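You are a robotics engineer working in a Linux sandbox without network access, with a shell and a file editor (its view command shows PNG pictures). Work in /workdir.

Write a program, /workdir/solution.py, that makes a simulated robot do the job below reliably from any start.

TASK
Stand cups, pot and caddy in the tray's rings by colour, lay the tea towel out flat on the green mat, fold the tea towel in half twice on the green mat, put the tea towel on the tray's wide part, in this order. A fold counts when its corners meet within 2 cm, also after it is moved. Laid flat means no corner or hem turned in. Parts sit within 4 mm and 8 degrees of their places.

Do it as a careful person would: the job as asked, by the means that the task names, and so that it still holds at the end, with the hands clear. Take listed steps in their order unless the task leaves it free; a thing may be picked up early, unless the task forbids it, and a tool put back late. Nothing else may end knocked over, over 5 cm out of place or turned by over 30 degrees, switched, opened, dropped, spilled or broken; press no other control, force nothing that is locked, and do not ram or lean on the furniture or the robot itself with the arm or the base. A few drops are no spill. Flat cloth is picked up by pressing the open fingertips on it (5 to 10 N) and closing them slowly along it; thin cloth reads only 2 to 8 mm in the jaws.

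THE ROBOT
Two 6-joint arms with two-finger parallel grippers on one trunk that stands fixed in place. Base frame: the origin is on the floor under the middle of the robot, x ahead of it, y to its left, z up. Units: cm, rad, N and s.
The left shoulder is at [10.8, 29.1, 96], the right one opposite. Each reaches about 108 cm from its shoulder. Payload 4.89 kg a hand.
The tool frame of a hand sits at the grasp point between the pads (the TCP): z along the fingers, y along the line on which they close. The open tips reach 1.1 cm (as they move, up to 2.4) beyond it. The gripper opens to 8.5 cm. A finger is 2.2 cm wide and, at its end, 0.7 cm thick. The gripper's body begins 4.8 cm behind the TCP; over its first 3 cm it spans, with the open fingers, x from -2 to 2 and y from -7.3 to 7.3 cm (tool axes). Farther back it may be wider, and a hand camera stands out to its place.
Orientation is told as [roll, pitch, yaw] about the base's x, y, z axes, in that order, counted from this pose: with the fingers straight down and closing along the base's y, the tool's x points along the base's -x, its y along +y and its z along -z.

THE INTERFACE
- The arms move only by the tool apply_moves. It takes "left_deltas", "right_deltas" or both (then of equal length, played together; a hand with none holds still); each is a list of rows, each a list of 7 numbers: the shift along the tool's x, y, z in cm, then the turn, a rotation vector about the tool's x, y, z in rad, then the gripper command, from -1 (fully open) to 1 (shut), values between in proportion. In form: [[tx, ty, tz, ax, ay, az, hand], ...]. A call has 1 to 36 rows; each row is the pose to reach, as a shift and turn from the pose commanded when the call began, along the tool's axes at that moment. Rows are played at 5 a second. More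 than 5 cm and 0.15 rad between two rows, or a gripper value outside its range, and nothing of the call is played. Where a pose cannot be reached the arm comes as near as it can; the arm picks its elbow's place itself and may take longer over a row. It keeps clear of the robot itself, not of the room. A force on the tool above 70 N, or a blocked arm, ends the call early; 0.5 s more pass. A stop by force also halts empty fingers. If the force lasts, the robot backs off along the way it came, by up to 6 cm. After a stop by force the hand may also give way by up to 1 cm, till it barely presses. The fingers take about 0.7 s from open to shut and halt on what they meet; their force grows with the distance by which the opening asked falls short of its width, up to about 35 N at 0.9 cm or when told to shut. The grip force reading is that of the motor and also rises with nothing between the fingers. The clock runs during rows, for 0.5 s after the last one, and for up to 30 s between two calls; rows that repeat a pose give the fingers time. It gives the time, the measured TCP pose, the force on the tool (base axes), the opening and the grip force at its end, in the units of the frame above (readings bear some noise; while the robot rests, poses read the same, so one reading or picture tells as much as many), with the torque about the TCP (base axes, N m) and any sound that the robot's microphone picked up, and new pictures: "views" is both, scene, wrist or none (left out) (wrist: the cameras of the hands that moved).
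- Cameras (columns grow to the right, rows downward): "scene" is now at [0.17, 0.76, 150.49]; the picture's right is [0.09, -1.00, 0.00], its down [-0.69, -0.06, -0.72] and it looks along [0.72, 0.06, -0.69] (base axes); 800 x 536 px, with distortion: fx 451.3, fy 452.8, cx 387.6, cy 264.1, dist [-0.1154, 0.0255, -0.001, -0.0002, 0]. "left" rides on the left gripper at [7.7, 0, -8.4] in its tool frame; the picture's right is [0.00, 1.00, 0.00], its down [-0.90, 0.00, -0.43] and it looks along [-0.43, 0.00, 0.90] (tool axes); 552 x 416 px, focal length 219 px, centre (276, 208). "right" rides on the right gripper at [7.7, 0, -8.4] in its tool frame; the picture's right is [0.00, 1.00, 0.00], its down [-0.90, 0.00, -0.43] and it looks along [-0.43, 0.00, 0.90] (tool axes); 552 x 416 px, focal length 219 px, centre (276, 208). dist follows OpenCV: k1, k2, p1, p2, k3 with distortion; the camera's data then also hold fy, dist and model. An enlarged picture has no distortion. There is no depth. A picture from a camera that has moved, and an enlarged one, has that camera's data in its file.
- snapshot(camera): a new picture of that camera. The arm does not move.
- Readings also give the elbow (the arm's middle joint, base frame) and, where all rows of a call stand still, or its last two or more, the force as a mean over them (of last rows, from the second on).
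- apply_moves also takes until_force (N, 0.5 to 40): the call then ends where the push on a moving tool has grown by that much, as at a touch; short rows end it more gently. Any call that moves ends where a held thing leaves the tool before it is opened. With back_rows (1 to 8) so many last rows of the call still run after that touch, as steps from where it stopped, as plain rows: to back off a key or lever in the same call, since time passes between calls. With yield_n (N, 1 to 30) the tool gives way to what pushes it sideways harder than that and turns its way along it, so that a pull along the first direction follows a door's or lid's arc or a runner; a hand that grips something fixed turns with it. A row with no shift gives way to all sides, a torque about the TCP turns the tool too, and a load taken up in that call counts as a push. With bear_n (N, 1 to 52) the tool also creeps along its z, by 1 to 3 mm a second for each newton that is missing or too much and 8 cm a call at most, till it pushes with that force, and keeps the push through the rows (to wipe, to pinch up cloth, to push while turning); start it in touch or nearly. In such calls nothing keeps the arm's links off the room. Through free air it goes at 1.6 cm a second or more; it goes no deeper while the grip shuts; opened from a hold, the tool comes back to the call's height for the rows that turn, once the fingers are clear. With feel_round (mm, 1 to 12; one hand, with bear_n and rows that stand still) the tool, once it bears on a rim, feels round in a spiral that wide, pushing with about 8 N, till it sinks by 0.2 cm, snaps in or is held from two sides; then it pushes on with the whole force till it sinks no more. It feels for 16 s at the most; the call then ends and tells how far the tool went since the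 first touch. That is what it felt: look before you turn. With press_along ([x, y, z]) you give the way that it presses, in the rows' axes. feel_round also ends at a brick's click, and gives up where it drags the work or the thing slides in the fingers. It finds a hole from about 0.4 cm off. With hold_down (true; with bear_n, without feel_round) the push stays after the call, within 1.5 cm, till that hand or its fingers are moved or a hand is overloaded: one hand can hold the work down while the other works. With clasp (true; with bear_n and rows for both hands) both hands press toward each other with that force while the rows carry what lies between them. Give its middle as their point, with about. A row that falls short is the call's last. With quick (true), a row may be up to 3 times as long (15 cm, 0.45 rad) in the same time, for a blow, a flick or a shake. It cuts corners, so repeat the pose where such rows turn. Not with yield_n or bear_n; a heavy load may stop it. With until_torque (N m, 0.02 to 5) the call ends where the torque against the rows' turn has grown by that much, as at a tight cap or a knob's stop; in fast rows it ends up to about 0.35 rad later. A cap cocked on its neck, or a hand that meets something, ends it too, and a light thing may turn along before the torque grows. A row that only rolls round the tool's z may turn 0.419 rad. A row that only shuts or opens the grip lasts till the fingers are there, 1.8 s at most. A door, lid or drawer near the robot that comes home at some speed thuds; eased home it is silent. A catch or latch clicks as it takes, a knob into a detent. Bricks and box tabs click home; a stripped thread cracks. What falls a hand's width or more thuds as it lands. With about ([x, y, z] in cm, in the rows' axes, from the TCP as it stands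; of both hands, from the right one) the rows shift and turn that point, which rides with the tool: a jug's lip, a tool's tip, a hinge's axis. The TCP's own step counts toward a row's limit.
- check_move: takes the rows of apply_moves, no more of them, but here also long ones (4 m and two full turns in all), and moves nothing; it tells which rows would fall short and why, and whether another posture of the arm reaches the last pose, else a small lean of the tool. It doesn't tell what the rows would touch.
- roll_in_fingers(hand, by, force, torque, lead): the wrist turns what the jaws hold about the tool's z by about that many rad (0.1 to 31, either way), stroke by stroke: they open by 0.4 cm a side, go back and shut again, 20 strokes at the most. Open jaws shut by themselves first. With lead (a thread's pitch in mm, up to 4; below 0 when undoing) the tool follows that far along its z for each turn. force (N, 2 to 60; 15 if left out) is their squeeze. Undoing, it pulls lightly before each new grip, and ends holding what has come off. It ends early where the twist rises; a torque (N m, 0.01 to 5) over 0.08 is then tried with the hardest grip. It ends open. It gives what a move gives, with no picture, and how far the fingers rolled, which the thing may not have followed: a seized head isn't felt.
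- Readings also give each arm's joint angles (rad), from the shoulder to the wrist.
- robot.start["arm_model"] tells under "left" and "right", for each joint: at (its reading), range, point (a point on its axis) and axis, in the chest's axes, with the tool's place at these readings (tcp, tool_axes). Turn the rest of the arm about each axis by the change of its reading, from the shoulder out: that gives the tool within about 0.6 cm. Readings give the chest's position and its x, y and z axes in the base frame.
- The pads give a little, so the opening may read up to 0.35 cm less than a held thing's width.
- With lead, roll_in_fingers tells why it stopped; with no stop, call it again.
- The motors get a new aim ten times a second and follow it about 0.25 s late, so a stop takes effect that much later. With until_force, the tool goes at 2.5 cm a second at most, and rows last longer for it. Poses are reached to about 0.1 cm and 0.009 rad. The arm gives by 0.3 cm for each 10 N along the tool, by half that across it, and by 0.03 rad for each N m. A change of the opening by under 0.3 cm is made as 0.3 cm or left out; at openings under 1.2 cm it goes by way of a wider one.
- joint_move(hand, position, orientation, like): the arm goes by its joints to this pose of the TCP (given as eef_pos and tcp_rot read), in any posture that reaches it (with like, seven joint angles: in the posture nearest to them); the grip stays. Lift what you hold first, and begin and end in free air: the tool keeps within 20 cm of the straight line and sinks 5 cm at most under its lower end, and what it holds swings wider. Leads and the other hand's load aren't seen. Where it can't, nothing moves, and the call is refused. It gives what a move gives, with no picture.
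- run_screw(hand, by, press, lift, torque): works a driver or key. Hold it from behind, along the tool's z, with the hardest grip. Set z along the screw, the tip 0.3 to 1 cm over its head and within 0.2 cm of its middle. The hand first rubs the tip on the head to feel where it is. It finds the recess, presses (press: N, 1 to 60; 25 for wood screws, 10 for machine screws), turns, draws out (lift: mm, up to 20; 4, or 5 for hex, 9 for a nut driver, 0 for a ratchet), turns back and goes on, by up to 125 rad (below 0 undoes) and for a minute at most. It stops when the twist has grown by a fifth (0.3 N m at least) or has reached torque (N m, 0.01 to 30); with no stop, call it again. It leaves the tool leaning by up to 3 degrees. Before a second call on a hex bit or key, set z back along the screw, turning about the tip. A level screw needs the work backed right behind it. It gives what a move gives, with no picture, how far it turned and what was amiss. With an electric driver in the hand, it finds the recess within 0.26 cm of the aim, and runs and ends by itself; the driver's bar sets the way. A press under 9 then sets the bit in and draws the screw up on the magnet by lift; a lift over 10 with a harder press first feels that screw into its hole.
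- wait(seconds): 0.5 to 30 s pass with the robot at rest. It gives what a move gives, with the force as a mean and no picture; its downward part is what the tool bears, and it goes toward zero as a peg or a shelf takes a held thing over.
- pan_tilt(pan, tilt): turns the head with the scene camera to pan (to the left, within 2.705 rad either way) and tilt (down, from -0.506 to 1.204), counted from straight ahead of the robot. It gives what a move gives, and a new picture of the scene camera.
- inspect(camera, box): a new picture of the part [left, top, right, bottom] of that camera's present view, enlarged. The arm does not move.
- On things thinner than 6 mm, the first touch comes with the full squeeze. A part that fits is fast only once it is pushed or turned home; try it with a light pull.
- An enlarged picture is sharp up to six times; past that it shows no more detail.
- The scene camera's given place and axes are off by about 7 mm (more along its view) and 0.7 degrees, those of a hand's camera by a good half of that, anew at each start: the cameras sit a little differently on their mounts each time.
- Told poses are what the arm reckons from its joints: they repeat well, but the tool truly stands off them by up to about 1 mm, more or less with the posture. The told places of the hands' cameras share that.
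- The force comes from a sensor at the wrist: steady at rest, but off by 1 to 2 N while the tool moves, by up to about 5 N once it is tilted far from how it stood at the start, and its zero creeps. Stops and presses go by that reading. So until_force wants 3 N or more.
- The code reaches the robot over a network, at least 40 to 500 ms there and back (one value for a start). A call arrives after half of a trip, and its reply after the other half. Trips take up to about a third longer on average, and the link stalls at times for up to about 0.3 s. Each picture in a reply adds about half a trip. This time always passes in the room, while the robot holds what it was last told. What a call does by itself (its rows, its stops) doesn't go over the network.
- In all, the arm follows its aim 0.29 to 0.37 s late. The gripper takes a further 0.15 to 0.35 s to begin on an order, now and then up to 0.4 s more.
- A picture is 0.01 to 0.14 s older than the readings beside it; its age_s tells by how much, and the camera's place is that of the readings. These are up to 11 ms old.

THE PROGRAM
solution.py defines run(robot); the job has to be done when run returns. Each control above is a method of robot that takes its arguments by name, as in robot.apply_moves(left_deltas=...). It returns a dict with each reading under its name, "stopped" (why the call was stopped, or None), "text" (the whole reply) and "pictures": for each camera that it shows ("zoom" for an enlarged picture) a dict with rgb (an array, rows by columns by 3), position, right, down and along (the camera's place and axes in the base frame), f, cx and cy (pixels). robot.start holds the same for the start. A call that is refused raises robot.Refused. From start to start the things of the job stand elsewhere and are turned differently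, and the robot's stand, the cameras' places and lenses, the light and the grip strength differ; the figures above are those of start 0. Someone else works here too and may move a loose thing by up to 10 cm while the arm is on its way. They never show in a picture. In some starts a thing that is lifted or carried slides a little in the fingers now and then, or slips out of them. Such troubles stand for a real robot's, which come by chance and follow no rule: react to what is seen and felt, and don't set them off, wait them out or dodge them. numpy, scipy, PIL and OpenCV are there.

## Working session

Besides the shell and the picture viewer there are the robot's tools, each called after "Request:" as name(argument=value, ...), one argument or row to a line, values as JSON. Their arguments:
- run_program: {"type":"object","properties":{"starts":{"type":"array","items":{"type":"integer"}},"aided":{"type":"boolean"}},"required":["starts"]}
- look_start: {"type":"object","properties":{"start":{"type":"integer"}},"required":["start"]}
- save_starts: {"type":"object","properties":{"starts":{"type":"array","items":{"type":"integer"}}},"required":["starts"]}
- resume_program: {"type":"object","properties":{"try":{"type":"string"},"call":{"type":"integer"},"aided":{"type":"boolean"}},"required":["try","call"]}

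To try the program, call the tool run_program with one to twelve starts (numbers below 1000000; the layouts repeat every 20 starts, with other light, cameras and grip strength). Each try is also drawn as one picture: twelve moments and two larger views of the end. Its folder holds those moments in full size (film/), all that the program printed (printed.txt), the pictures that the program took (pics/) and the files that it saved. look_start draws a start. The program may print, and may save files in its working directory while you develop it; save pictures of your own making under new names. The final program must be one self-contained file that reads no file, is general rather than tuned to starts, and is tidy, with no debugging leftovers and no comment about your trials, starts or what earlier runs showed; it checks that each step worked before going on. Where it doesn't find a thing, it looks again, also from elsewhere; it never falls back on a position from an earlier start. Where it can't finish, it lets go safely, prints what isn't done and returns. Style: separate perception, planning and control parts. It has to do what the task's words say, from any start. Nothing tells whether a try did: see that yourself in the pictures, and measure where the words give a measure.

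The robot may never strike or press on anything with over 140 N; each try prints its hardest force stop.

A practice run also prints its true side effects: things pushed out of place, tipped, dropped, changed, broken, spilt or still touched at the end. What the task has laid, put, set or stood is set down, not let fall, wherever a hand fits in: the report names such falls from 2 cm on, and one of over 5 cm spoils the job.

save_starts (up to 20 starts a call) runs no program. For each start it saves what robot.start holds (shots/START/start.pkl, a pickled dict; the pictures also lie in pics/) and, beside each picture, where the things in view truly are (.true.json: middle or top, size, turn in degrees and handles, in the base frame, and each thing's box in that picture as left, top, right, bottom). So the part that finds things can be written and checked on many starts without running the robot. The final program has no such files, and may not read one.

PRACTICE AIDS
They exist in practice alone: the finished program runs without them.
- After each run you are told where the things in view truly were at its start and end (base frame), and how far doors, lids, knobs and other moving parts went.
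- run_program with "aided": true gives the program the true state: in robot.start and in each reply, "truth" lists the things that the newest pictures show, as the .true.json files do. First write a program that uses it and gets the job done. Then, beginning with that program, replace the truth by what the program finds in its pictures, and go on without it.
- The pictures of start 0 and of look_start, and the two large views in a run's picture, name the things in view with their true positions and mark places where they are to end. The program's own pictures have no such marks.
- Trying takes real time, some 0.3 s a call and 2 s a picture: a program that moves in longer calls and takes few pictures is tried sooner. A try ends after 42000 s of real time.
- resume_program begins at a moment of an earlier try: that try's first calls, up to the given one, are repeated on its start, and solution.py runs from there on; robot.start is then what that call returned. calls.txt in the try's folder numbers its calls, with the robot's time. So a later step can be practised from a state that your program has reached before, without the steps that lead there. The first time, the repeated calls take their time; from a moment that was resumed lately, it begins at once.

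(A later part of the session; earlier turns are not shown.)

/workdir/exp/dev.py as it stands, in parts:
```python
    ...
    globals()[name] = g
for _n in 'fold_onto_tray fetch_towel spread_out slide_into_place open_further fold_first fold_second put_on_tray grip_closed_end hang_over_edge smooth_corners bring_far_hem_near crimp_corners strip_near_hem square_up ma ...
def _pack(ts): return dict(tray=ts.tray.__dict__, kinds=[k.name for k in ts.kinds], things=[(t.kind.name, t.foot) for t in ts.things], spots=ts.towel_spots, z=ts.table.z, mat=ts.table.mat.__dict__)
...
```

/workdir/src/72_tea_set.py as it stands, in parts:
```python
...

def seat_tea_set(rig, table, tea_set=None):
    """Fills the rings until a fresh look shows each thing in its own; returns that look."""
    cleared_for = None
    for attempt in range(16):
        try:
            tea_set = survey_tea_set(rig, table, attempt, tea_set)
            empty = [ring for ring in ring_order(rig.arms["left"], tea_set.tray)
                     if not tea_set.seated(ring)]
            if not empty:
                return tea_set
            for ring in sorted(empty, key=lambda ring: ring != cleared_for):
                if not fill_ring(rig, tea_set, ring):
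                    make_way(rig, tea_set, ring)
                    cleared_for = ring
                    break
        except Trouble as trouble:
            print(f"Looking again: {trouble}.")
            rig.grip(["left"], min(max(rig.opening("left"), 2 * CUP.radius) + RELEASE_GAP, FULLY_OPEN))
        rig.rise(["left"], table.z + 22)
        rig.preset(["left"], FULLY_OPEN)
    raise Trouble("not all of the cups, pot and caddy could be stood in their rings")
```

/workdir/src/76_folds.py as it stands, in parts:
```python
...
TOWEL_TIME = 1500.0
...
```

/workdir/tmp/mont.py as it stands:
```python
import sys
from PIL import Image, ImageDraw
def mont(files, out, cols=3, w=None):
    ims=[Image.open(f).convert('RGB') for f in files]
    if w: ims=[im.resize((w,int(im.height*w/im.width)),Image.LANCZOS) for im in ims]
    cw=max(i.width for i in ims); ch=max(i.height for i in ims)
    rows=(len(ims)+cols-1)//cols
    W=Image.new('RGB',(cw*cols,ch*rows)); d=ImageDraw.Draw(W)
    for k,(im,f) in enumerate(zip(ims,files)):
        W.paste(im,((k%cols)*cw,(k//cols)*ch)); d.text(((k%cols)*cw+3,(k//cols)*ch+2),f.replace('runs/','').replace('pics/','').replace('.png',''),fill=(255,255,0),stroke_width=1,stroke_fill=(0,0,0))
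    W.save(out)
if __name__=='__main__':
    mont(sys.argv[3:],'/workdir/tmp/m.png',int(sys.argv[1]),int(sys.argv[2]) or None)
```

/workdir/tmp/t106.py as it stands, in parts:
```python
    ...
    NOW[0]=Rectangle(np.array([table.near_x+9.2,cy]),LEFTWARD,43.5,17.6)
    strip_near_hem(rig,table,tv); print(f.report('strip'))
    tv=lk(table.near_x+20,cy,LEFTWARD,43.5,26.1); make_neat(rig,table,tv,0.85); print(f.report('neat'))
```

Request:
run_program(
  starts=[84,89,91,93,94,200,201,202,203,215,216,217],
  aided=true,
)

```text
start 84: the program ran to its end; ended at 799 s after 293 calls; force stops 0; side effects: none; picture: runs/049_start84/film.png
truly, at the start (base frame, cm): tea tray middle [97.4, 35.9, 73.0], turned 99.0 degrees; small tea cup middle [72.5, 15.6, 74.6], turned -98.0 degrees; small tea cup middle [93.8, 13.4, 74.6], turned -34.0 degrees; sugar pot middle [64.0, 17.7, 74.8], turned -11.0 degrees; tea caddy middle [82.2, 13.4, 74.8], turned -108.0 degrees; tea towel middle [71.1, 36.2, 73.9], its own corners [[69.7, 48.0, 72.1], [64.6, 40.0, 72.1], [78.0, 22.4, 72.1], [80.3, 28.3, 72.1]], 22% lying open; green mat top [89.0, -15.2, 72.0], turned -90.0 degrees; tray's wide part top [96.8, 39.6, 72.6], turned 99.0 degrees
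truly, at the end (base frame, cm): tea tray middle [97.5, 36.0, 73.0], turned 99.0 degrees; small tea cup middle [102.4, 26.6, 75.2], turned -94.0 degrees; small tea cup middle [109.2, 27.9, 75.2], turned -6.0 degrees; sugar pot middle [95.8, 25.4, 75.4], turned -10.0 degrees; tea caddy middle [89.2, 24.5, 75.4], turned -109.0 degrees; tea towel middle [96.9, 40.2, 73.0], its own corners [[87.8, 31.1, 72.8], [87.9, 31.5, 73.0], [87.7, 32.2, 73.7], [87.8, 31.6, 72.7]], 26% lying open; green mat top [89.0, -15.2, 72.0], turned -90.0 degrees; tray's wide part top [96.9, 39.7, 72.6], turned 99.0 degrees; folded yellow t-shirt middle [73.8, -61.4, 75.1], turned 1.0 degrees; folded yellow t-shirt middle [73.5, -61.6, 73.0], turned -1.0 degrees; microfibre cloth middle [70.1, 82.9, 74.3], its own corners [[52.4, 98.7, 74.3], [54.5, 66.4, 74.3], [86.8, 67.8, 74.4], [84.7, 100.0, 74.3]], 100% lying open
Looking again: stopped in row 5 (left hand): the held thing left the tool; the commanded pose is now the measured one.
Done.

start 89: the program ran to its end; ended at 694 s after 277 calls; force stops 0; side effects: none; picture: runs/049_start89/film.png
truly, at the start (base frame, cm): tea tray middle [94.0, 41.1, 73.0], turned 3.0 degrees; small tea cup middle [68.6, 22.0, 74.6], turned -72.0 degrees; small tea cup middle [93.5, 18.1, 74.6], turned -96.0 degrees; sugar pot middle [60.3, 10.0, 74.8], turned -10.0 degrees; tea caddy middle [83.6, 20.4, 74.8], turned -89.0 degrees; tea towel middle [69.6, 41.0, 73.9], its own corners [[70.2, 53.2, 72.3], [64.8, 45.5, 72.1], [73.7, 26.6, 72.1], [63.7, 36.0, 72.8]], 18% lying open; green mat top [84.0, -10.2, 72.0], turned -90.0 degrees; tray's wide part top [97.7, 41.3, 72.6], turned 3.0 degrees
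truly, at the end (base frame, cm): tea tray middle [94.0, 41.1, 73.0], turned 3.0 degrees; small tea cup middle [84.3, 30.3, 75.2], turned -72.0 degrees; small tea cup middle [84.0, 37.1, 75.2], turned -97.0 degrees; sugar pot middle [83.6, 43.9, 75.4], turned -9.0 degrees; tea caddy middle [83.4, 50.7, 75.4], turned -89.0 degrees; tea towel middle [98.0, 41.1, 73.1], its own corners [[105.2, 31.1, 72.7], [104.7, 31.0, 73.2], [105.9, 30.9, 73.1], [104.6, 31.0, 72.9]], 26% lying open; green mat top [84.0, -10.2, 72.0], turned -90.0 degrees; tray's wide part top [97.7, 41.3, 72.6], turned 3.0 degrees; folded yellow t-shirt middle [68.8, -56.4, 75.1], turned 1.0 degrees; folded yellow t-shirt middle [68.5, -56.6, 73.0], turned -1.0 degrees; microfibre cloth middle [65.1, 87.9, 74.3], its own corners [[47.4, 103.7, 74.3], [49.5, 71.4, 74.3], [81.8, 72.8, 74.4], [79.7, 105.0, 74.3]], 100% lying open
truly, parts that move: window handle turns from 0 (shut) to 90 (open) degrees: 0 at the start, 0 to 0 on the way, 0 at the end
Done.

start 91: the program ran to its end; ended at 924 s after 353 calls; force stops 0; side effects: none; picture: runs/049_start91/film.png
truly, at the start (base frame, cm): tea tray middle [92.0, 37.3, 73.0], turned 4.0 degrees; small tea cup middle [66.8, 13.4, 74.6], turned -167.0 degrees; small tea cup middle [84.0, 16.7, 74.6], turned -153.0 degrees; sugar pot middle [54.8, 21.5, 74.8], turned -93.0 degrees; tea caddy middle [74.4, 13.0, 74.8], turned -94.0 degrees; tea towel middle [62.6, 38.7, 74.2], its own corners [[66.4, 49.4, 72.1], [59.5, 45.0, 72.1], [64.0, 23.4, 73.6], [61.5, 36.6, 77.8]], 19% lying open; green mat top [79.0, -15.2, 72.0], turned -90.0 degrees; tray's wide part top [95.7, 37.5, 72.6], turned 4.0 degrees; teapot lid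 middle [87.9, 75.3, 86.9], turned 110.0 degrees; microfibre cloth middle [60.1, 82.9, 74.3], its own corners [[42.4, 98.7, 74.3], [44.5, 66.4, 74.3], [76.8, 67.8, 74.4], [74.7, 100.0, 74.3]], 100% lying open
truly, at the end (base frame, cm): tea tray middle [92.0, 37.3, 73.0], turned 4.0 degrees; small tea cup middle [82.6, 26.5, 75.2], turned -167.0 degrees; small tea cup middle [82.0, 33.3, 75.2], turned -153.0 degrees; sugar pot middle [81.7, 40.1, 75.4], turned -92.0 degrees; tea caddy middle [81.3, 46.7, 75.4], turned -95.0 degrees; tea towel middle [96.1, 37.2, 72.9], its own corners [[103.4, 26.9, 72.7], [102.8, 26.8, 73.3], [103.5, 27.0, 73.3], [103.2, 26.8, 72.9]], 27% lying open; green mat top [79.0, -15.2, 72.0], turned -90.0 degrees; tray's wide part top [95.7, 37.5, 72.6], turned 4.0 degrees; folded yellow t-shirt middle [63.8, -61.4, 75.1], turned 1.0 degrees; folded yellow t-shirt middle [63.5, -61.6, 73.0], turned -1.0 degrees; microfibre cloth middle [60.1, 82.9, 74.3], its own corners [[42.4, 98.7, 74.3], [44.5, 66.4, 74.3], [76.8, 67.8, 74.4], [74.7, 100.0, 74.3]], 100% lying open
truly, parts that move: window handle turns from 0 (shut) to 90 (open) degrees: 0 at the start, 0 to 0 on the way, 0 at the end
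Looking again: no cup was found within reach.
Done.

start 93: the program ran to its end; ended at 1072 s after 399 calls; force stops 0; side effects: none; picture: runs/049_start93/film.png
truly, at the start (base frame, cm): tea tray middle [92.2, 35.3, 73.0], turned -3.0 degrees; small tea cup middle [68.4, 17.4, 74.6], turned -155.0 degrees; small tea cup middle [87.7, 14.7, 74.6], turned -93.0 degrees; sugar pot middle [58.3, 22.1, 74.8], turned -144.0 degrees; tea caddy middle [77.4, 15.3, 74.8], turned -88.0 degrees; tea towel middle [67.8, 36.7, 73.8], its own corners [[66.5, 49.4, 72.2], [62.0, 41.7, 72.1], [73.2, 22.4, 72.1], [63.9, 30.4, 74.0]], 19% lying open; green mat top [84.0, -15.2, 72.0], turned -90.0 degrees; tray's wide part top [95.9, 35.1, 72.6], turned -3.0 degrees; microfibre cloth middle [65.1, 82.9, 74.3], its own corners [[47.4, 98.7, 74.3], [49.5, 66.4, 74.3], [81.8, 67.8, 74.4], [79.7, 100.0, 74.3]], 100% lying open; teapot lid middle [92.9, 75.3, 86.9], turned 110.0 degrees
truly, at the end (base frame, cm): tea tray middle [92.2, 35.3, 73.0], turned -3.0 degrees; small tea cup middle [81.9, 32.5, 75.2], turned -156.0 degrees; small tea cup middle [81.5, 25.5, 75.2], turned -93.0 degrees; sugar pot middle [82.3, 39.1, 75.4], turned -145.0 degrees; tea caddy middle [82.8, 45.9, 75.4], turned -90.0 degrees; tea towel middle [95.9, 35.0, 73.0], its own corners [[102.3, 24.0, 72.9], [101.3, 24.7, 73.5], [102.3, 24.5, 73.8], [102.3, 24.0, 73.1]], 26% lying open; green mat top [84.0, -15.2, 72.0], turned -90.0 degrees; tray's wide part top [95.9, 35.1, 72.6], turned -3.0 degrees; folded yellow t-shirt middle [68.8, -61.4, 75.1], turned 1.0 degrees; folded yellow t-shirt middle [68.5, -61.6, 73.0], turned -1.0 degrees; microfibre cloth middle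 [65.1, 82.9, 74.3], its own corners [[47.4, 98.7, 74.3], [49.5, 66.4, 74.3], [81.8, 67.8, 74.4], [79.7, 100.0, 74.3]], 100% lying open
truly, parts that move: window handle turns from 0 (shut) to 90 (open) degrees: 0 at the start, 0 to 0 on the way, 0 at the end
Looking again: the towel is not between the fingers.
Looking again: the towel is not between the fingers.
Looking again: the towel is not between the fingers.
Looking again: the towel is not between the fingers.
Done.

start 94: the program ran to its end; ended at 874 s after 353 calls; force stops 0; side effects: none; picture: runs/049_start94/film.png
truly, at the start (base frame, cm): tea tray middle [97.4, 33.9, 73.0], turned -172.0 degrees; small tea cup middle [70.0, 8.6, 74.6], turned -100.0 degrees; small tea cup middle [100.8, 8.0, 74.6], turned -52.0 degrees; sugar pot middle [60.7, 8.7, 74.8], turned -104.0 degrees; tea caddy middle [83.4, 12.1, 74.8], turned -80.0 degrees; tea towel middle [64.4, 33.1, 74.2], its own corners [[65.9, 44.4, 72.1], [59.7, 38.7, 72.1], [69.9, 19.7, 72.2], [67.9, 27.8, 73.5]], 20% lying open; green mat top [84.0, -20.2, 72.0], turned -90.0 degrees; tray's wide part top [93.7, 33.4, 72.6], turned -172.0 degrees
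truly, at the end (base frame, cm): tea tray middle [97.3, 34.0, 73.0], turned -172.0 degrees; small tea cup middle [105.9, 45.6, 75.2], turned -96.0 degrees; small tea cup middle [106.8, 38.8, 75.2], turned -56.0 degrees; sugar pot middle [107.9, 32.0, 75.4], turned -99.0 degrees; tea caddy middle [108.6, 25.2, 75.4], turned 42.0 degrees; tea towel middle [64.4, 33.1, 74.2], its own corners [[65.9, 44.4, 72.1], [59.7, 38.7, 72.1], [69.9, 19.7, 72.2], [67.9, 27.8, 73.5]], 20% lying open; green mat top [84.0, -20.2, 72.0], turned -90.0 degrees; tray's wide part top [93.6, 33.5, 72.6], turned -172.0 degrees; microfibre cloth middle [65.1, 77.9, 74.3], its own corners [[47.4, 93.7, 74.3], [49.5, 61.4, 74.3], [81.8, 62.8, 74.4], [79.7, 95.0, 74.3]], 100% lying open; folded yellow t-shirt middle [68.8, -66.4, 75.1], turned 1.0 degrees; folded yellow t-shirt middle [68.5, -66.6, 73.0], turned -1.0 degrees
Looking again: the caddy is no longer where it was.
Looking again: the pot has shifted in the fingers.
Looking again: the cup has shifted in the fingers.
Looking again: the cup has shifted in the fingers.
Looking again: the cup has shifted in the fingers.
Looking again: the towel was not found.
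Looking again: the towel was not found.
Looking again: the towel was not found.
Looking again: the towel was not found.
Looking again: the towel was not found.
Looking again: the towel was not found.
Looking again: the towel was not found.
Looking again: the towel was not found.
Looking again: the towel was not found.
Looking again: the towel was not found.
Looking again: the towel was not found.
Looking again: the towel was not found.
Looking again: the towel was not found.
Looking again: the towel was not found.
Looking again: the towel was not found.
Looking again: the towel was not found.
Looking again: the towel was not found.
Looking again: the towel was not found.
Looking again: the towel was not found.
Looking again: the towel was not found.
Stopped: the towel could not be laid flat. Not done: spread the towel, fold it twice and put it on the tray; make sure that cups, pot and caddy still stand in their rings.

start 200: the program ran to its end; ended at 647 s after 243 calls; force stops 0; side effects: none; picture: runs/049_start200/film.png
truly, at the start (base frame, cm): tea tray middle [95.0, 37.6, 73.0], turned -90.0 degrees; small tea cup middle [75.8, 15.7, 74.6], turned 102.0 degrees; small tea cup middle [94.4, 15.8, 74.6], turned -115.0 degrees; sugar pot middle [66.0, 18.6, 74.8], turned -113.0 degrees; tea caddy middle [85.2, 15.7, 74.8], turned 167.0 degrees; tea towel middle [72.8, 36.7, 73.8], its own corners [[71.5, 49.4, 72.2], [67.0, 41.7, 72.1], [78.2, 22.4, 72.1], [68.9, 30.4, 74.0]], 19% lying open; green mat top [89.0, -15.2, 72.0], turned -90.0 degrees; tray's wide part top [95.0, 33.8, 72.6], turned -90.0 degrees
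truly, at the end (base frame, cm): tea tray middle [95.0, 37.6, 73.0], turned -90.0 degrees; small tea cup middle [91.7, 47.8, 75.2], turned 103.0 degrees; small tea cup middle [84.9, 47.8, 75.2], turned -115.0 degrees; sugar pot middle [98.5, 47.6, 75.4], turned -113.0 degrees; tea caddy middle [105.3, 47.6, 75.4], turned 167.0 degrees; tea towel middle [94.9, 33.4, 73.0], its own corners [[84.1, 26.7, 73.5], [84.4, 26.7, 72.9], [84.1, 26.7, 72.7], [84.2, 27.7, 73.4]], 26% lying open; green mat top [89.0, -15.2, 72.0], turned -90.0 degrees; tray's wide part top [95.0, 33.8, 72.6], turned -90.0 degrees; folded yellow t-shirt middle [73.8, -61.4, 75.1], turned 1.0 degrees; folded yellow t-shirt middle [73.5, -61.6, 73.0], turned -1.0 degrees; microfibre cloth middle [70.1, 82.9, 74.3], its own corners [[52.4, 98.7, 74.3], [54.5, 66.4, 74.3], [86.8, 67.8, 74.4], [84.7, 100.0, 74.3]], 100% lying open
truly, parts that move: window handle turns from 0 (shut) to 90 (open) degrees: 0 at the start, 0 to 0 on the way, 0 at the end
Looking again: stopped in row 6 (left hand): the held thing left the tool; the commanded pose is now the measured one.
Done.

start 201: the program ran to its end; ended at 662 s after 229 calls; force stops 0; side effects: none; picture: runs/049_start201/film.png
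truly, at the start (base frame, cm): tea tray middle [89.1, 35.4, 73.0], turned -1.0 degrees; small tea cup middle [64.2, 16.4, 74.6], turned -98.0 degrees; small tea cup middle [93.2, 15.1, 74.6], turned 136.0 degrees; sugar pot middle [53.0, 20.7, 74.8], turned 40.0 degrees; tea caddy middle [80.2, 15.9, 74.8], turned 12.0 degrees; tea towel middle [62.6, 38.7, 73.8], its own corners [[67.2, 50.2, 72.1], [59.4, 44.7, 72.1], [65.4, 24.5, 72.1], [63.4, 33.5, 75.0]], 22% lying open; green mat top [79.0, -15.2, 72.0], turned -90.0 degrees; tray's wide part top [92.9, 35.3, 72.6], turned -1.0 degrees
truly, at the end (base frame, cm): tea tray middle [89.1, 35.4, 73.0], turned -1.0 degrees; small tea cup middle [78.8, 25.3, 75.2], turned -98.0 degrees; small tea cup middle [78.9, 32.1, 75.2], turned 136.0 degrees; sugar pot middle [79.1, 38.9, 75.4], turned 39.0 degrees; tea caddy middle [79.1, 45.8, 75.4], turned 12.0 degrees; tea towel middle [93.1, 34.8, 73.0], its own corners [[100.0, 24.0, 73.4], [99.4, 24.4, 72.9], [99.7, 24.2, 72.7], [99.1, 24.2, 73.3]], 26% lying open; green mat top [79.0, -15.2, 72.0], turned -90.0 degrees; tray's wide part top [92.9, 35.3, 72.6], turned -1.0 degrees; folded yellow t-shirt middle [63.8, -61.4, 75.1], turned 1.0 degrees; folded yellow t-shirt middle [63.5, -61.6, 73.0], turned -1.0 degrees; microfibre cloth middle [60.1, 82.9, 74.3], its own corners [[42.4, 98.7, 74.3], [44.5, 66.4, 74.3], [76.8, 67.8, 74.4], [74.7, 100.0, 74.3]], 100% lying open
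truly, parts that move: window handle turns from 0 (shut) to 90 (open) degrees: 0 at the start, 0 to 0 on the way, 0 at the end
Done.

start 202: the program ran to its end; ended at 753 s after 292 calls; force stops 0; side effects: none; picture: runs/049_start202/film.png
truly, at the start (base frame, cm): tea tray middle [94.6, 36.7, 73.0], turned -1.0 degrees; small tea cup middle [65.4, 13.2, 74.6], turned 105.0 degrees; small tea cup middle [90.3, 16.1, 74.6], turned -85.0 degrees; sugar pot middle [59.0, 22.5, 74.8], turned 96.0 degrees; tea caddy middle [74.7, 17.9, 74.8], turned -87.0 degrees; tea towel middle [71.5, 35.4, 74.0], its own corners [[70.4, 47.9, 72.1], [65.5, 40.0, 72.1], [78.4, 23.5, 72.1], [79.6, 26.5, 72.1]], 21% lying open; green mat top [84.0, -15.2, 72.0], turned -90.0 degrees; tray's wide part top [98.3, 36.6, 72.6], turned -1.0 degrees
truly, at the end (base frame, cm): tea tray middle [94.6, 36.7, 73.0], turned -1.0 degrees; small tea cup middle [84.2, 26.8, 75.2], turned 105.0 degrees; small tea cup middle [84.4, 33.5, 75.2], turned -85.0 degrees; sugar pot middle [84.6, 40.3, 75.4], turned 96.0 degrees; tea caddy middle [84.6, 47.2, 75.4], turned -144.0 degrees; tea towel middle [98.8, 36.0, 73.0], its own corners [[105.7, 25.2, 73.4], [105.1, 25.3, 72.9], [105.6, 25.2, 72.7], [104.4, 25.4, 74.1]], 26% lying open; green mat top [84.0, -15.2, 72.0], turned -90.0 degrees; tray's wide part top [98.3, 36.6, 72.6], turned -1.0 degrees; folded yellow t-shirt middle [68.8, -61.4, 75.1], turned 1.0 degrees; folded yellow t-shirt middle [68.5, -61.6, 73.0], turned -1.0 degrees; microfibre cloth middle [65.1, 82.9, 74.3], its own corners [[47.4, 98.7, 74.3], [49.5, 66.4, 74.3], [81.8, 67.8, 74.4], [79.7, 100.0, 74.3]], 100% lying open
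truly, parts that move: window handle turns from 0 (shut) to 90 (open) degrees: 0 at the start, 0 to 0 on the way, 0 at the end
Looking again: stopped in row 10 (left hand): the held thing left the tool; the commanded pose is now the measured one.
Done.

start 203: the program ran to its end; ended at 811 s after 327 calls; force stops 0; side effects: none; picture: runs/049_start203/film.png
truly, at the start (base frame, cm): tea tray middle [90.5, 37.1, 73.0], turned 92.0 degrees; small tea cup middle [60.5, 14.2, 74.6], turned -172.0 degrees; small tea cup middle [93.8, 12.9, 74.6], turned 128.0 degrees; sugar pot middle [55.6, 24.3, 74.8], turned 93.0 degrees; tea caddy middle [71.9, 14.7, 74.8], turned -165.0 degrees; tea towel middle [59.7, 38.3, 74.0], its own corners [[57.7, 50.1, 72.1], [54.4, 41.3, 72.1], [66.4, 24.8, 72.3], [54.9, 34.2, 73.0]], 19% lying open; green mat top [79.0, -15.2, 72.0], turned -90.0 degrees; tray's wide part top [90.3, 40.8, 72.6], turned 92.0 degrees
truly, at the end (base frame, cm): tea tray middle [91.0, 36.8, 73.0], turned 91.0 degrees; small tea cup middle [94.6, 26.7, 75.2], turned -173.0 degrees; small tea cup middle [101.5, 26.9, 75.2], turned 128.0 degrees; sugar pot middle [87.9, 26.7, 75.4], turned 95.0 degrees; tea caddy middle [81.0, 26.3, 75.4], turned 149.0 degrees; tea towel middle [90.5, 40.9, 73.0], its own corners [[80.2, 33.8, 72.7], [81.4, 36.3, 73.3], [80.3, 33.1, 73.1], [79.9, 34.0, 72.8]], 27% lying open; green mat top [79.0, -15.2, 72.0], turned -90.0 degrees; tray's wide part top [90.9, 40.6, 72.6], turned 91.0 degrees; folded yellow t-shirt middle [63.8, -61.4, 75.1], turned 1.0 degrees; folded yellow t-shirt middle [63.5, -61.6, 73.0], turned -1.0 degrees; microfibre cloth middle [60.1, 82.9, 74.3], its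 own corners [[42.4, 98.7, 74.3], [44.5, 66.4, 74.3], [76.8, 67.8, 74.4], [74.7, 100.0, 74.3]], 100% lying open
truly, parts that move: window handle turns from 0 (shut) to 90 (open) degrees: 0 at the start, 0 to 0 on the way, 0 at the end
Looking again: the fingers met something above the caddy.
Looking again: the fingers met something above the caddy.
Done.

start 215: the program ran to its end; ended at 843 s after 301 calls; force stops 0; side effects: none; picture: runs/049_start215/film.png
truly, at the start (base frame, cm): tea tray middle [91.6, 26.4, 73.0], turned 3.0 degrees; small tea cup middle [70.6, 5.5, 74.6], turned -68.0 degrees; small tea cup middle [89.1, 4.9, 74.6], turned -69.0 degrees; sugar pot middle [60.0, 4.1, 74.8], turned -88.0 degrees; tea caddy middle [81.2, 6.3, 74.8], turned -90.0 degrees; tea towel middle [66.7, 28.5, 74.0], its own corners [[68.6, 39.7, 72.1], [62.7, 33.1, 72.1], [71.3, 13.9, 72.1], [61.3, 25.7, 74.1]], 20% lying open; green mat top [84.0, -25.2, 72.0], turned -90.0 degrees; tray's wide part top [95.4, 26.6, 72.6], turned 3.0 degrees
truly, at the end (base frame, cm): tea tray middle [91.6, 26.4, 73.0], turned 3.0 degrees; small tea cup middle [81.9, 15.7, 75.2], turned -68.0 degrees; small tea cup middle [81.6, 22.6, 75.2], turned -78.0 degrees; sugar pot middle [81.3, 29.4, 75.4], turned -88.0 degrees; tea caddy middle [81.0, 36.2, 75.4], turned -90.0 degrees; tea towel middle [95.6, 26.0, 73.1], its own corners [[103.1, 16.1, 72.8], [103.1, 17.7, 72.8], [103.0, 16.0, 72.7], [102.6, 15.9, 73.1]], 25% lying open; green mat top [84.0, -25.2, 72.0], turned -90.0 degrees; tray's wide part top [95.4, 26.6, 72.6], turned 3.0 degrees; microfibre cloth middle [65.1, 72.9, 74.3], its own corners [[47.4, 88.7, 74.3], [49.5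, 56.4, 74.3], [81.8, 57.8, 74.4], [79.7, 90.0, 74.3]], 100% lying open; folded yellow t-shirt middle [68.8, -71.4, 75.1], turned 1.0 degrees; folded yellow t-shirt middle [68.5, -71.6, 73.0], turned -1.0 degrees
Done.

start 216: the program ran to its end; ended at 844 s after 335 calls; force stops 0; side effects: none; picture: runs/049_start216/film.png
truly, at the start (base frame, cm): tea tray middle [92.2, 36.1, 73.0], turned 80.0 degrees; small tea cup middle [66.0, 15.0, 74.6], turned -86.0 degrees; small tea cup middle [85.1, 14.3, 74.6], turned -77.0 degrees; sugar pot middle [55.5, 21.1, 74.8], turned -95.0 degrees; tea caddy middle [73.1, 14.1, 74.8], turned -92.0 degrees; tea towel middle [59.2, 38.7, 73.8], its own corners [[56.5, 51.0, 72.2], [52.1, 44.8, 72.1], [67.0, 25.7, 72.7], [67.3, 27.8, 72.2]], 25% lying open; green mat top [79.0, -15.2, 72.0], turned -90.0 degrees; tray's wide part top [92.9, 39.8, 72.6], turned 80.0 degrees
truly, at the end (base frame, cm): tea tray middle [93.2, 35.9, 73.0], turned 78.0 degrees; small tea cup middle [101.0, 24.0, 75.2], turned -91.0 degrees; small tea cup middle [94.5, 25.3, 75.2], turned -78.0 degrees; sugar pot middle [87.7, 26.7, 75.4], turned -78.0 degrees; tea caddy middle [81.2, 28.0, 75.4], turned -109.0 degrees; tea towel middle [93.4, 40.4, 73.0], its own corners [[81.8, 35.4, 73.4], [81.6, 36.3, 73.3], [81.4, 35.9, 72.8], [82.0, 36.9, 73.6]], 26% lying open; green mat top [79.0, -15.2, 72.0], turned -90.0 degrees; tray's wide part top [93.9, 39.6, 72.6], turned 78.0 degrees; folded yellow t-shirt middle [63.8, -61.4, 75.1], turned 1.0 degrees; folded yellow t-shirt middle [63.5, -61.6, 73.0], turned -1.0 degrees; microfibre cloth middle [60.1, 82.9, 74.3], its own corners [[42.4, 98.7, 74.3],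 [44.5, 66.4, 74.3], [76.7, 67.8, 74.4], [74.7, 100.1, 74.3]], 100% lying open
Looking again: the cup is not between the fingers.
Done.

start 217: the program ran to its end; ended at 675 s after 253 calls; force stops 0; side effects: none; picture: runs/049_start217/film.png
truly, at the start (base frame, cm): tea tray middle [95.8, 24.4, 73.0], turned -92.0 degrees; small tea cup middle [70.5, 5.3, 74.6], turned -90.0 degrees; small tea cup middle [90.5, 3.4, 74.6], turned -65.0 degrees; sugar pot middle [62.7, 5.6, 74.8], turned -92.0 degrees; tea caddy middle [81.2, 3.5, 74.8], turned 44.0 degrees; tea towel middle [63.9, 26.6, 74.1], its own corners [[61.7, 40.2, 72.1], [57.3, 31.6, 72.1], [70.2, 13.3, 72.2], [72.6, 16.9, 72.1]], 24% lying open; green mat top [84.0, -25.2, 72.0], turned -90.0 degrees; tray's wide part top [95.7, 20.7, 72.6], turned -92.0 degrees; teapot lid middle [92.9, 65.3, 86.9], turned 110.0 degrees; microfibre cloth middle [65.1, 72.9, 74.3], its own corners [[47.4, 88.7, 74.3], [49.5, 56.4, 74.3], [81.8, 57.8, 74.4], [79.7, 90.0, 74.3]], 100% lying open; teapot middle [93.0, 65.0, 79.9], turned 110.0 degrees
truly, at the end (base frame, cm): tea tray middle [95.8, 24.4, 73.0], turned -92.0 degrees; small tea cup middle [92.7, 34.7, 75.2], turned -90.0 degrees; small tea cup middle [85.9, 34.8, 75.2], turned -65.0 degrees; sugar pot middle [99.4, 34.4, 75.4], turned -93.0 degrees; tea caddy middle [106.3, 34.2, 75.4], turned 36.0 degrees; tea towel middle [95.3, 20.3, 73.0], its own corners [[84.4, 13.6, 73.1], [84.5, 14.3, 72.9], [84.5, 13.9, 72.8], [84.3, 14.8, 73.5]], 26% lying open; green mat top [84.0, -25.2, 72.0], turned -90.0 degrees; tray's wide part top [95.7, 20.7, 72.6], turned -92.0 degrees; microfibre cloth middle [65.1, 72.9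, 74.3], its own corners [[47.4, 88.7, 74.3], [49.5, 56.4, 74.3], [81.8, 57.8, 74.4], [79.7, 90.0, 74.3]], 100% lying open; folded yellow t-shirt middle [68.8, -71.4, 75.1], turned 1.0 degrees; folded yellow t-shirt middle [68.5, -71.6, 73.0], turned -1.0 degrees
Looking again: the fingers met something above the cup.
Done.
```

```bash
cd /workdir; ls runs | cut -c1-3 | sort -u | tail -5
python3 tmp/t96.py 049 | cut -c1-200; grep -E "plan_fetch|look_at_mat|calibrate_m|PRINT" runs/049_start94/log.txt | cut -c1-160 | head -14; ls runs/049_start94/pics | tail -12; for s in 84 89 91 93 200 201 202 203 215 216 217; do echo $s $(grep STAGE runs/049_start$s/log.txt | awk '{print $2}' | sed -e 's/fold_onto_tray//;s/seat_tea_set//;s/make_neat//;s/open_further//;s/slide_into_place/sl/;s/spread_out/LAY/;s/smooth_corners/sm/;s/strip_near_hem/st/;s/hang_over_edge/HG/;s/bring_far_hem_near/turn/;s/fetch_towel/FETCH/;s/square_up/sq/;s/put_on_tray//;s/grip_closed_end//;s/withdraw//'); done; for s in 84 89 91 93 200 201 202 203 215 216 217; do tail -3 runs/049_start$s/log.txt | grep -o "real *[0-9]*" | tail -1; done | xargs
```

```text
040
041
042
043
049
49_start200 F z[0.1 0.1 0.1 0.1] tz0.9 l[0.1 0.7 0.2 0.4] | H 0.8 0.9 tz1.2 l[0.2 0.2] mf0.2 | P 1.4 | T 1.2
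49_start201 F z[0.1 0.1 0.1 0.1] tz0.8 l[0.2 0.5 0.2 0.4] | H 0.5 0.8 tz1.1 l[0.3 0.2] mf0.2 | P 0.8 | T 0.9
49_start202 F z[0.1 0.2 0.1 0.8] tz0.8 l[0.3 0.1 0.2 0.8] | H 0.7 0.8 tz1.1 l[0.3 0.4] mf0.2 | P 1.8 | T 1.9
49_start203 F z[0.1 0.1 0.1 0.1] tz0.9 l[0.2 0.3 0.2 0.3] | H 0.6 0.5 tz1.4 l[0.2 0.3] mf0.1 | P 3.1 | T 3.5
49_start215 F z[0.1 0.1 0.1 0.1] tz1.5 l[0.5 0.8 0.6 0.4] | H 0.5 1.4 tz1.7 l[0.2 0.2] mf0.1 | P 1.5 | T 1.9
49_start216 F z[0.6 1.5 0.1 0.3] tz1.5 l[0.5 0.2 0.1 0.4] | H 0.8 2.1 tz1.7 l[0.4 0.2] mf0.1 | P 1.4 | T 1.6
49_start217 F z[0.2 0.1 0.1 0.2] tz0.7 l[0.4 0.3 0.2 0.5] | H 0.5 0.9 tz1.1 l[0.2 0.5] mf0.2 | P 1.2 | T 1.3
049_start84 F z[0.4 0.1 0.1 0.5] tz0.7 l[0.3 0.3 0.3 0.8] | H 0.8 0.4 tz1.3 l[0.4 0.2] mf0.3 | P 1.5 | T 1.4
049_start89 F z[0.1 0.1 0.3 0.1] tz0.8 l[0.3 0.3 0.2 0.6] | H 2.4 1.2 tz1.5 l[0.4 0.7] mf0.1 | P 1.3 | T 1.3
049_start91 F z[0.1 0.3 0.1 0.1] tz0.5 l[0.5 0.2 0.4 0.3] | H 0.3 0.4 tz0.9 l[0.3 0.4] mf0.2 | P 0.7 | T 0.9
049_start93 F z[0.1 2.  0.2 0.1] tz2.0 l[ 0.5 -0.1  0.1  0.5] | H 0.5 2.2 tz2.2 l[0.5 0.4] mf0.2 | P 1.2 | T 1.4
   > calibrate_mount (array([-0.05,  0.21,  0.23, -0.  , -0.  ,  0.01]), array([ 83.94, -20.35]), np.float64(0.11))
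   > calibrate_mount (array([-0.08, -0.17,  0.56,  0.  ,  0.  ,  0.  ]), array([ 84.04, -20.12]), np.float64(0.06))
   > calibrate_mount (array([ 0.2 ,  0.3 , -1.42, -0.  , -0.01,  0.01]), array([ 84.04, -20.12]), np.float64(0.06))
PRINT Looking again: the caddy is no longer where it was.
PRINT Looking again: the pot has shifted in the fingers.
PRINT Looking again: the cup has shifted in the fingers.
PRINT Looking again: the cup has shifted in the fingers.
PRINT Looking again: the cup has shifted in the fingers.
   > look_at_mat top1 area 0 SPREAD [ 8.4  8.3 16.7 21.6 25.  13.6]
PRINT Looking again: the towel was not found.
   > look_at_mat top2 area 0 SPREAD [ 8.4  8.3 16.7 21.6 25.  13.6]
PRINT Looking again: the towel was not found.
   > look_at_mat top3 area 0 SPREAD [ 8.4  8.3 16.7 21.6 25.  13.6]
PRINT Looking again: the towel was not found.
382_zoom.json
382_zoom.png
384_scene.json
384_scene.png
386_left.json
386_left.png
388_zoom.json
388_zoom.png
390_scene.json
390_scene.png
392_left.json
392_left.png
84 FETCH LAY LAY sl sl sl st HG sl sm sq sm fold_first fold_second HG
89 FETCH LAY sl st sm turn sl LAY sl sq sm fold_first fold_second HG
91 FETCH LAY LAY LAY LAY sl st sm sq LAY sl st sm turn sl sl st HG sl sq sm fold_first fold_second HG make_way
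93 FETCH LAY LAY sl LAY free_hands LAY LAY LAY free_hands LAY sl LAY free_hands LAY free_hands LAY LAY sl st HG sl sq sm fold_first fold_second HG
200 FETCH LAY sl sl sl sq sm fold_first fold_second HG
201 FETCH LAY sl st HG sl sq sm fold_first fold_second HG
202 FETCH LAY LAY sl sl sl st HG sl sm sq sm fold_first fold_second HG
203 FETCH LAY sl st sm turn sl sl st HG sl sq sm fold_first fold_second HG
215 FETCH LAY LAY sl sl sl st HG sl sq LAY sl sq LAY sl sl sq sm fold_first fold_second HG
216 FETCH LAY sl st sm sq sm fold_first fold_second HG make_way
217 FETCH LAY LAY sl sl sl sq sm fold_first fold_second HG
real 2453 real 2156 real 2811 real 3717 real 2088 real 2066 real 2207 real 2240 real 2655 real 2245 real 2170
```

```bash
cd /workdir; python3 tmp/mont.py 3 560 runs/049_start94/pics/{384_scene,386_left}.png runs/049_start94/film/$(ls runs/049_start94/film | tail -1); grep -n -B12 -m1 "towel was not found" runs/049_start94/log.txt | cut -c1-200; grep -n -A70 "STAGE fold_second" runs/049_start203/log.txt | cut -c1-230 | head -40
```

```text
335-   > survey_tea_set cup [105.87  45.79  75.28] tilt 0 az 0 sc 0.86 err [-0.03  0.19  0.08] tilt 0 | cup [106.83  39.01  75.28] tilt 0 az 0 sc 0.84 err [0.03 0.21 0.08] tilt 0 | pot [108.03  32.14 
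336-STAGE fold_onto_tray after call 231
337-232 real  793 t 638.9 n19 l [63.88, 28.9, 95.82] [ 0.01 -0.02 -0.56] F[1.3, -0.1, 0.0] w8.51 g0.0 r [72.79, -20.8, 113.9] [-0. -0.  0.] F[-0.5, -0.2, 0.2] w8.51 g0.3 
338-233 real  794 t 640.0 n1 l [63.04, 28.91, 96.08] [-0.    0.01 -0.6 ] F[1.3, -1.2, -0.1] w8.51 g0.1 r [73.28, -20.11, 114.15] [ 0.    0.01 -0.  ] F[-0.1, 0.1, -0.3] w8.51 g0.0 
339-234 pic right towel [[65.9, 44.4, 72.1], [59.7, 38.7, 72.1], [69.9, 19.7, 72.2], [67.9, 27.8, 73.5]] 0.2 79.2
340-   > look_at_mat top1 area 0 SPREAD [ 8.4  8.3 16.7 21.6 25.  13.6]
341-STAGE make_neat after call 234
342-STAGE fetch_towel after call 234
343-235 real  797 t 643.3 n11 l [47.93, 61.97, 104.08] [ 0. -0.  0.] F[1.4, -1.1, -0.8] w8.51 g0.0 r [50.06, -50.09, 103.91] [ 0.01 -0.    0.  ] F[0.6, -0.4, 0.2] w8.51 g0.0 
344-236 pic scene towel [[65.9, 44.4, 72.1], [59.7, 38.7, 72.1], [69.9, 19.7, 72.2], [67.9, 27.8, 73.5]] 0.2 79.2
345-237 real  801 t 648.1 n14 l [98.39, 41.63, 104.59] [ 0.   -0.36  0.  ] F[2.0, 1.2, -1.7] w8.51 g0.0 
346-238 pic left towel [[65.9, 44.4, 72.1], [59.7, 38.7, 72.1], [69.9, 19.7, 72.2], [67.9, 27.8, 73.5]] 0.2 79.2
347:PRINT Looking again: the towel was not found.
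294:STAGE fold_second after call 206
295-STAGE hang_over_edge after call 206
296-207 real 1091 t 472.7 n18 l [65.63, 0.66, 76.76] [-0.    0.   -1.56] F[-0.4, 0.0, 0.2] w8.0 g0.0 r [65.57, -17.91, 76.92] [0.   0.   1.58] F[-0.1, -0.7, 0.1] w8.05 g0.0 
297-208 real 1096 t 474.6 n6 l [65.44, 0.55, 73.83] [-0.   -0.01 -1.57] F[-0.5, 0.4, 0.7] w8.0 g0.0 r [65.59, -17.81, 73.85] [0.   0.   1.58] F[-0.1, -0.3, 0.4] w8.05 g0.0 
298-209 real 1131 t 479.7 n22 l [55.05, 8.02, 73.43] [ 0.01  0.01 -1.57] F[1.5, 0.4, 5.8] w8.12 g2.1 r [54.95, -10.36, 73.49] [-0.    0.    1.57] F[1.7, -0.1, 4.8] w8.07 g1.7 
299-210 real 1141 t 481.7 n6 l [54.92, 8.07, 84.88] [ 0.01  0.01 -1.57] F[-0.5, 0.4, -0.6] w8.0 g0.0 r [54.8, -10.38, 84.81] [-0.    0.    1.57] F[-0.1, -0.7, 0.3] w8.05 g0.0 
300-211 real 1144 t 485.2 n14 l [57.91, 33.74, 95.86] [-0.   0.  -0.6] F[-0.1, -0.1, 0.0] w8.0 g0.1 r [68.12, -15.36, 114.14] [ 0. -0.  0.] F[0.4, -0.5, 0.2] w8.05 g0.0 
301-212 pic right towel [[74.6, -11.6, 72.1], [48.9, -11.5, 67.5], [48.9, -12.3, 67.7], [74.5, -12.0, 72.1]] 0.46 73.3
302-   > look_at_mat top15 area 477 [64.13 -1.12] d[21.16 21.12] b[22.17 22.24] skew 0.3 dir 90 mf 0.1 lack [0.1 0.3 0.1 0.1] SPREAD [25.7 25.6  0.4  0.8 25.7 25.6]
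303-213 real 1148 t 489.3 n16 l [45.91, 7.76, 87.16] [ 0.28 -0.21 -1.63] F[0.5, 0.6, 0.4] w8.53 g0.1 r [45.89, -10.15, 87.11] [-0.28 -0.18  1.62] F[-0.6, -1.1, 0.8] w8.53 g0.1 
304-214 real 1152 t 492.6 n13 l [49.52, 7.78, 69.85] [ 1.12 -0.1  -1.76] F[2.1, -0.3, -1.1] w8.53 g0.0 r [49.59, -10.23, 69.78] [-1.11 -0.09  1.75] F[-2.5, -2.3, 0.8] w8.53 g0.0 
305-215 real 1175 t 497.3 n20 l [49.42, 7.81, 74.74] [ 1.11 -0.1  -1.77] F[2.5, -0.4, -1.5] w8.53 g0.0 r [49.35, -10.14, 74.74] [-1.1  -0.08  1.74] F[-1.8, -2.5, 0.6] w8.53 g0.0 
306-216 real 1197 t 500.7 n13 l [46.75, 8.11, 74.44] [ 0.93 -0.13 -1.74] F[2.1, -0.1, -1.2] w0.25 g9.0 r [46.8, -10.51, 74.52] [-0.93 -0.12  1.72] F[-1.3, -1.5, 0.8] w0.28 g9.5 
307-   > take_hem (True, [0.25, 0.28])
308-217 real 1214 t 502.6 n6 l [44.64, 8.15, 76.96] [ 0.64 -0.18 -1.7 ] F[1.7, 0.3, -0.9] w0.25 g9.7 r [44.59, -10.49, 76.97] [-0.63 -0.16  1.68] F[-0.5, -1.6, 0.7] w0.28 g8.9 
309-218 real 1231 t 504.7 n16 l [44.66, 8.74, 76.98] [ 0.64 -0.18 -1.7 ] F[1.3, -1.3, -1.1] w0.25 g10.2 r [44.65, -11.02, 76.95] [-0.63 -0.16  1.68] F[-1.2, 0.1, 0.9] w0.28 g9.3 stopped in row 8 (right hand): the force on the tool
310-   > pull_taut 18.777357470069532
311-219 real 1260 t 508.2 n14 l [57.32, 8.49, 85.91] [ 0.02 -0.22 -1.58] F[-0.2, 0.5, 0.3] w0.25 g9.5 r [57.24, -10.84, 85.93] [-0.02 -0.19  1.58] F[-0.1, 0.1, 0.6] w0.28 g9.9 
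312-220 pic left towel [[71.2, -11.5, 72.1], [57.3, -10.7, 85.2], [57.1, -11.7, 88.0], [70.9, -11.8, 72.1]] 0.28 88.0
313-   > sight_far_corner ('left' [72.    9.93] [70.92  8.88] [[71.2, -11.5], [57.3, -10.7], [57.1, -11.7], [70.9, -11.8]]
314-221 pic right towel [[71.2, -11.5, 72.1], [57.2, -10.7, 85.2], [57.1, -11.7, 88.0], [70.9, -11.8, 72.1]] 0.28 88.0
315-   > sight_far_corner ('right' [ 72.   -12.34] [ 71.19 -11.97] [[71.2, -11.5], [57.2, -10.7], [57.1, -11.7], [70.9, -11.8]]
316-222 real 1294 t 512.2 n15 l [67.82, 8.74, 75.86] [-0.58 -0.19 -1.45] F[-1.6, 0.2, 0.7] w0.25 g9.5 r [68.21, -10.44, 75.93] [ 0.59 -0.16  1.47] F[0.4, -0.7, -0.2] w0.28 g9.5 
317-223 real 1313 t 515.0 n10 l [68.77, 8.83, 76.14] [-0.01 -0.21 -1.57] F[0.1, 0.7, -0.1] w4.53 g0.0 r [69.12, -10.35, 76.15] [ 0.   -0.19  1.57] F[0.5, -0.5, 0.3] w4.53 g0.1 
318-224 real 1332 t 518.9 n16 l [72.72, 8.78, 74.64] [ 0.01 -0.22 -1.57] F[0.4, 0.3, 3.1] w4.55 g0.3 r [72.84, -10.32, 74.74] [-0.   -0.19  1.57] F[-0.3, -0.2, 5.1] w4.53 g0.6 
319-225 real 1339 t 520.8 n6 l [72.67, 8.79, 84.95] [ 0.01 -0.22 -1.57] F[0.1, 0.8, 0.3] w4.53 g0.1 r [72.86, -10.4, 84.87] [-0.01 -0.19  1.57] F[0.2, -0.6, 0.2] w4.53 g0.1 
320-226 real 1342 t 524.5 n15 l [57.95, 33.66, 95.99] [-0.  -0.  -0.6] F[-0.2, -0.5, -0.1] w4.53 g0.0 r [68.19, -15.45, 114.07] [0. 0. 0.] F[0.5, -0.8, 0.1] w4.53 g0.1 
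321-227 pic right towel [[71.2, -11.5, 72.1], [69.2, -10.2, 72.8], [72.0, -11.5, 72.7], [70.9, -12.2, 72.1]] 0.26 74.4
322-   > look_at_mat top16 area 331 [64.25 -0.76] d[14.51 14.91] b[22.3  21.99] skew 1.2 dir 93 mf 0.4 lack [0.2 0.5 0.1 0.3] SPREAD [2.4 1.3 0.8 3.1 0.8 2.6]
323-228 pic scene towel [[71.2, -11.5, 72.1], [69.2, -10.2, 72.8], [72.0, -11.5, 72.7], [70.9, -12.2, 72.1]] 0.26 74.4
324-   > FOLDED hand lack [0.24, 0.48, 0.08, 0.33] jut [0.21, 0.37, 0.24, 0.12] skew 1.2 d [14.51 14.91] b [22.3  21.99] | head lack [0.34, 0.18, -0.01, 0.21] jut [0.12, 0.33, 0.56, 0.08] skew 0.1 d [14.61 14.71] b [21.77 22.3 ] |
325-   > fold_second PACKET ([[71.2, -11.5, 72.1], [69.2, -10.2, 72.8], [72.0, -11.5, 72.7], [70.9, -12.2, 72.1]], 0.26, 74.4)
326-STAGE put_on_tray after call 228
327-229 real 1345 t 527.8 n11 l [47.91, 61.95, 104.0] [-0.  0.  0.] F[-0.2, -0.2, 0.5] w4.53 g0.1 r [49.87, -49.94, 103.97] [0.01 0.   0.  ] F[0.2, -0.5, 0.1] w4.53 g0.1 
328-230 pic scene towel [[71.2, -11.5, 72.1], [69.2, -10.2, 72.8], [72.0, -11.5, 72.7], [70.9, -12.2, 72.1]] 0.26 74.4
329-   > refine_tray (array([90.53, 36.96]), np.float64(0.81), 'err [ 0.03 -0.14] -0.3')
330-STAGE grip_closed_end after call 230
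331-231 real 1349 t 532.6 n19 l [64.2, -0.72, 76.94] [ 0.01 -0.    0.05] F[0.2, 0.1, 0.3] w8.05 g0.0 
332-232 real 1352 t 534.3 n5 l [64.25, -0.68, 73.94] [-0.    0.01  0.06] F[-0.3, 0.2, 0.0] w8.05 g0.0 
333-233 real 1391 t 540.8 n29 l [55.67, -0.78, 73.57] [-0.01 -0.    1.56] F[1.9, 0.5, 5.4] w8.15 g2.7 
```

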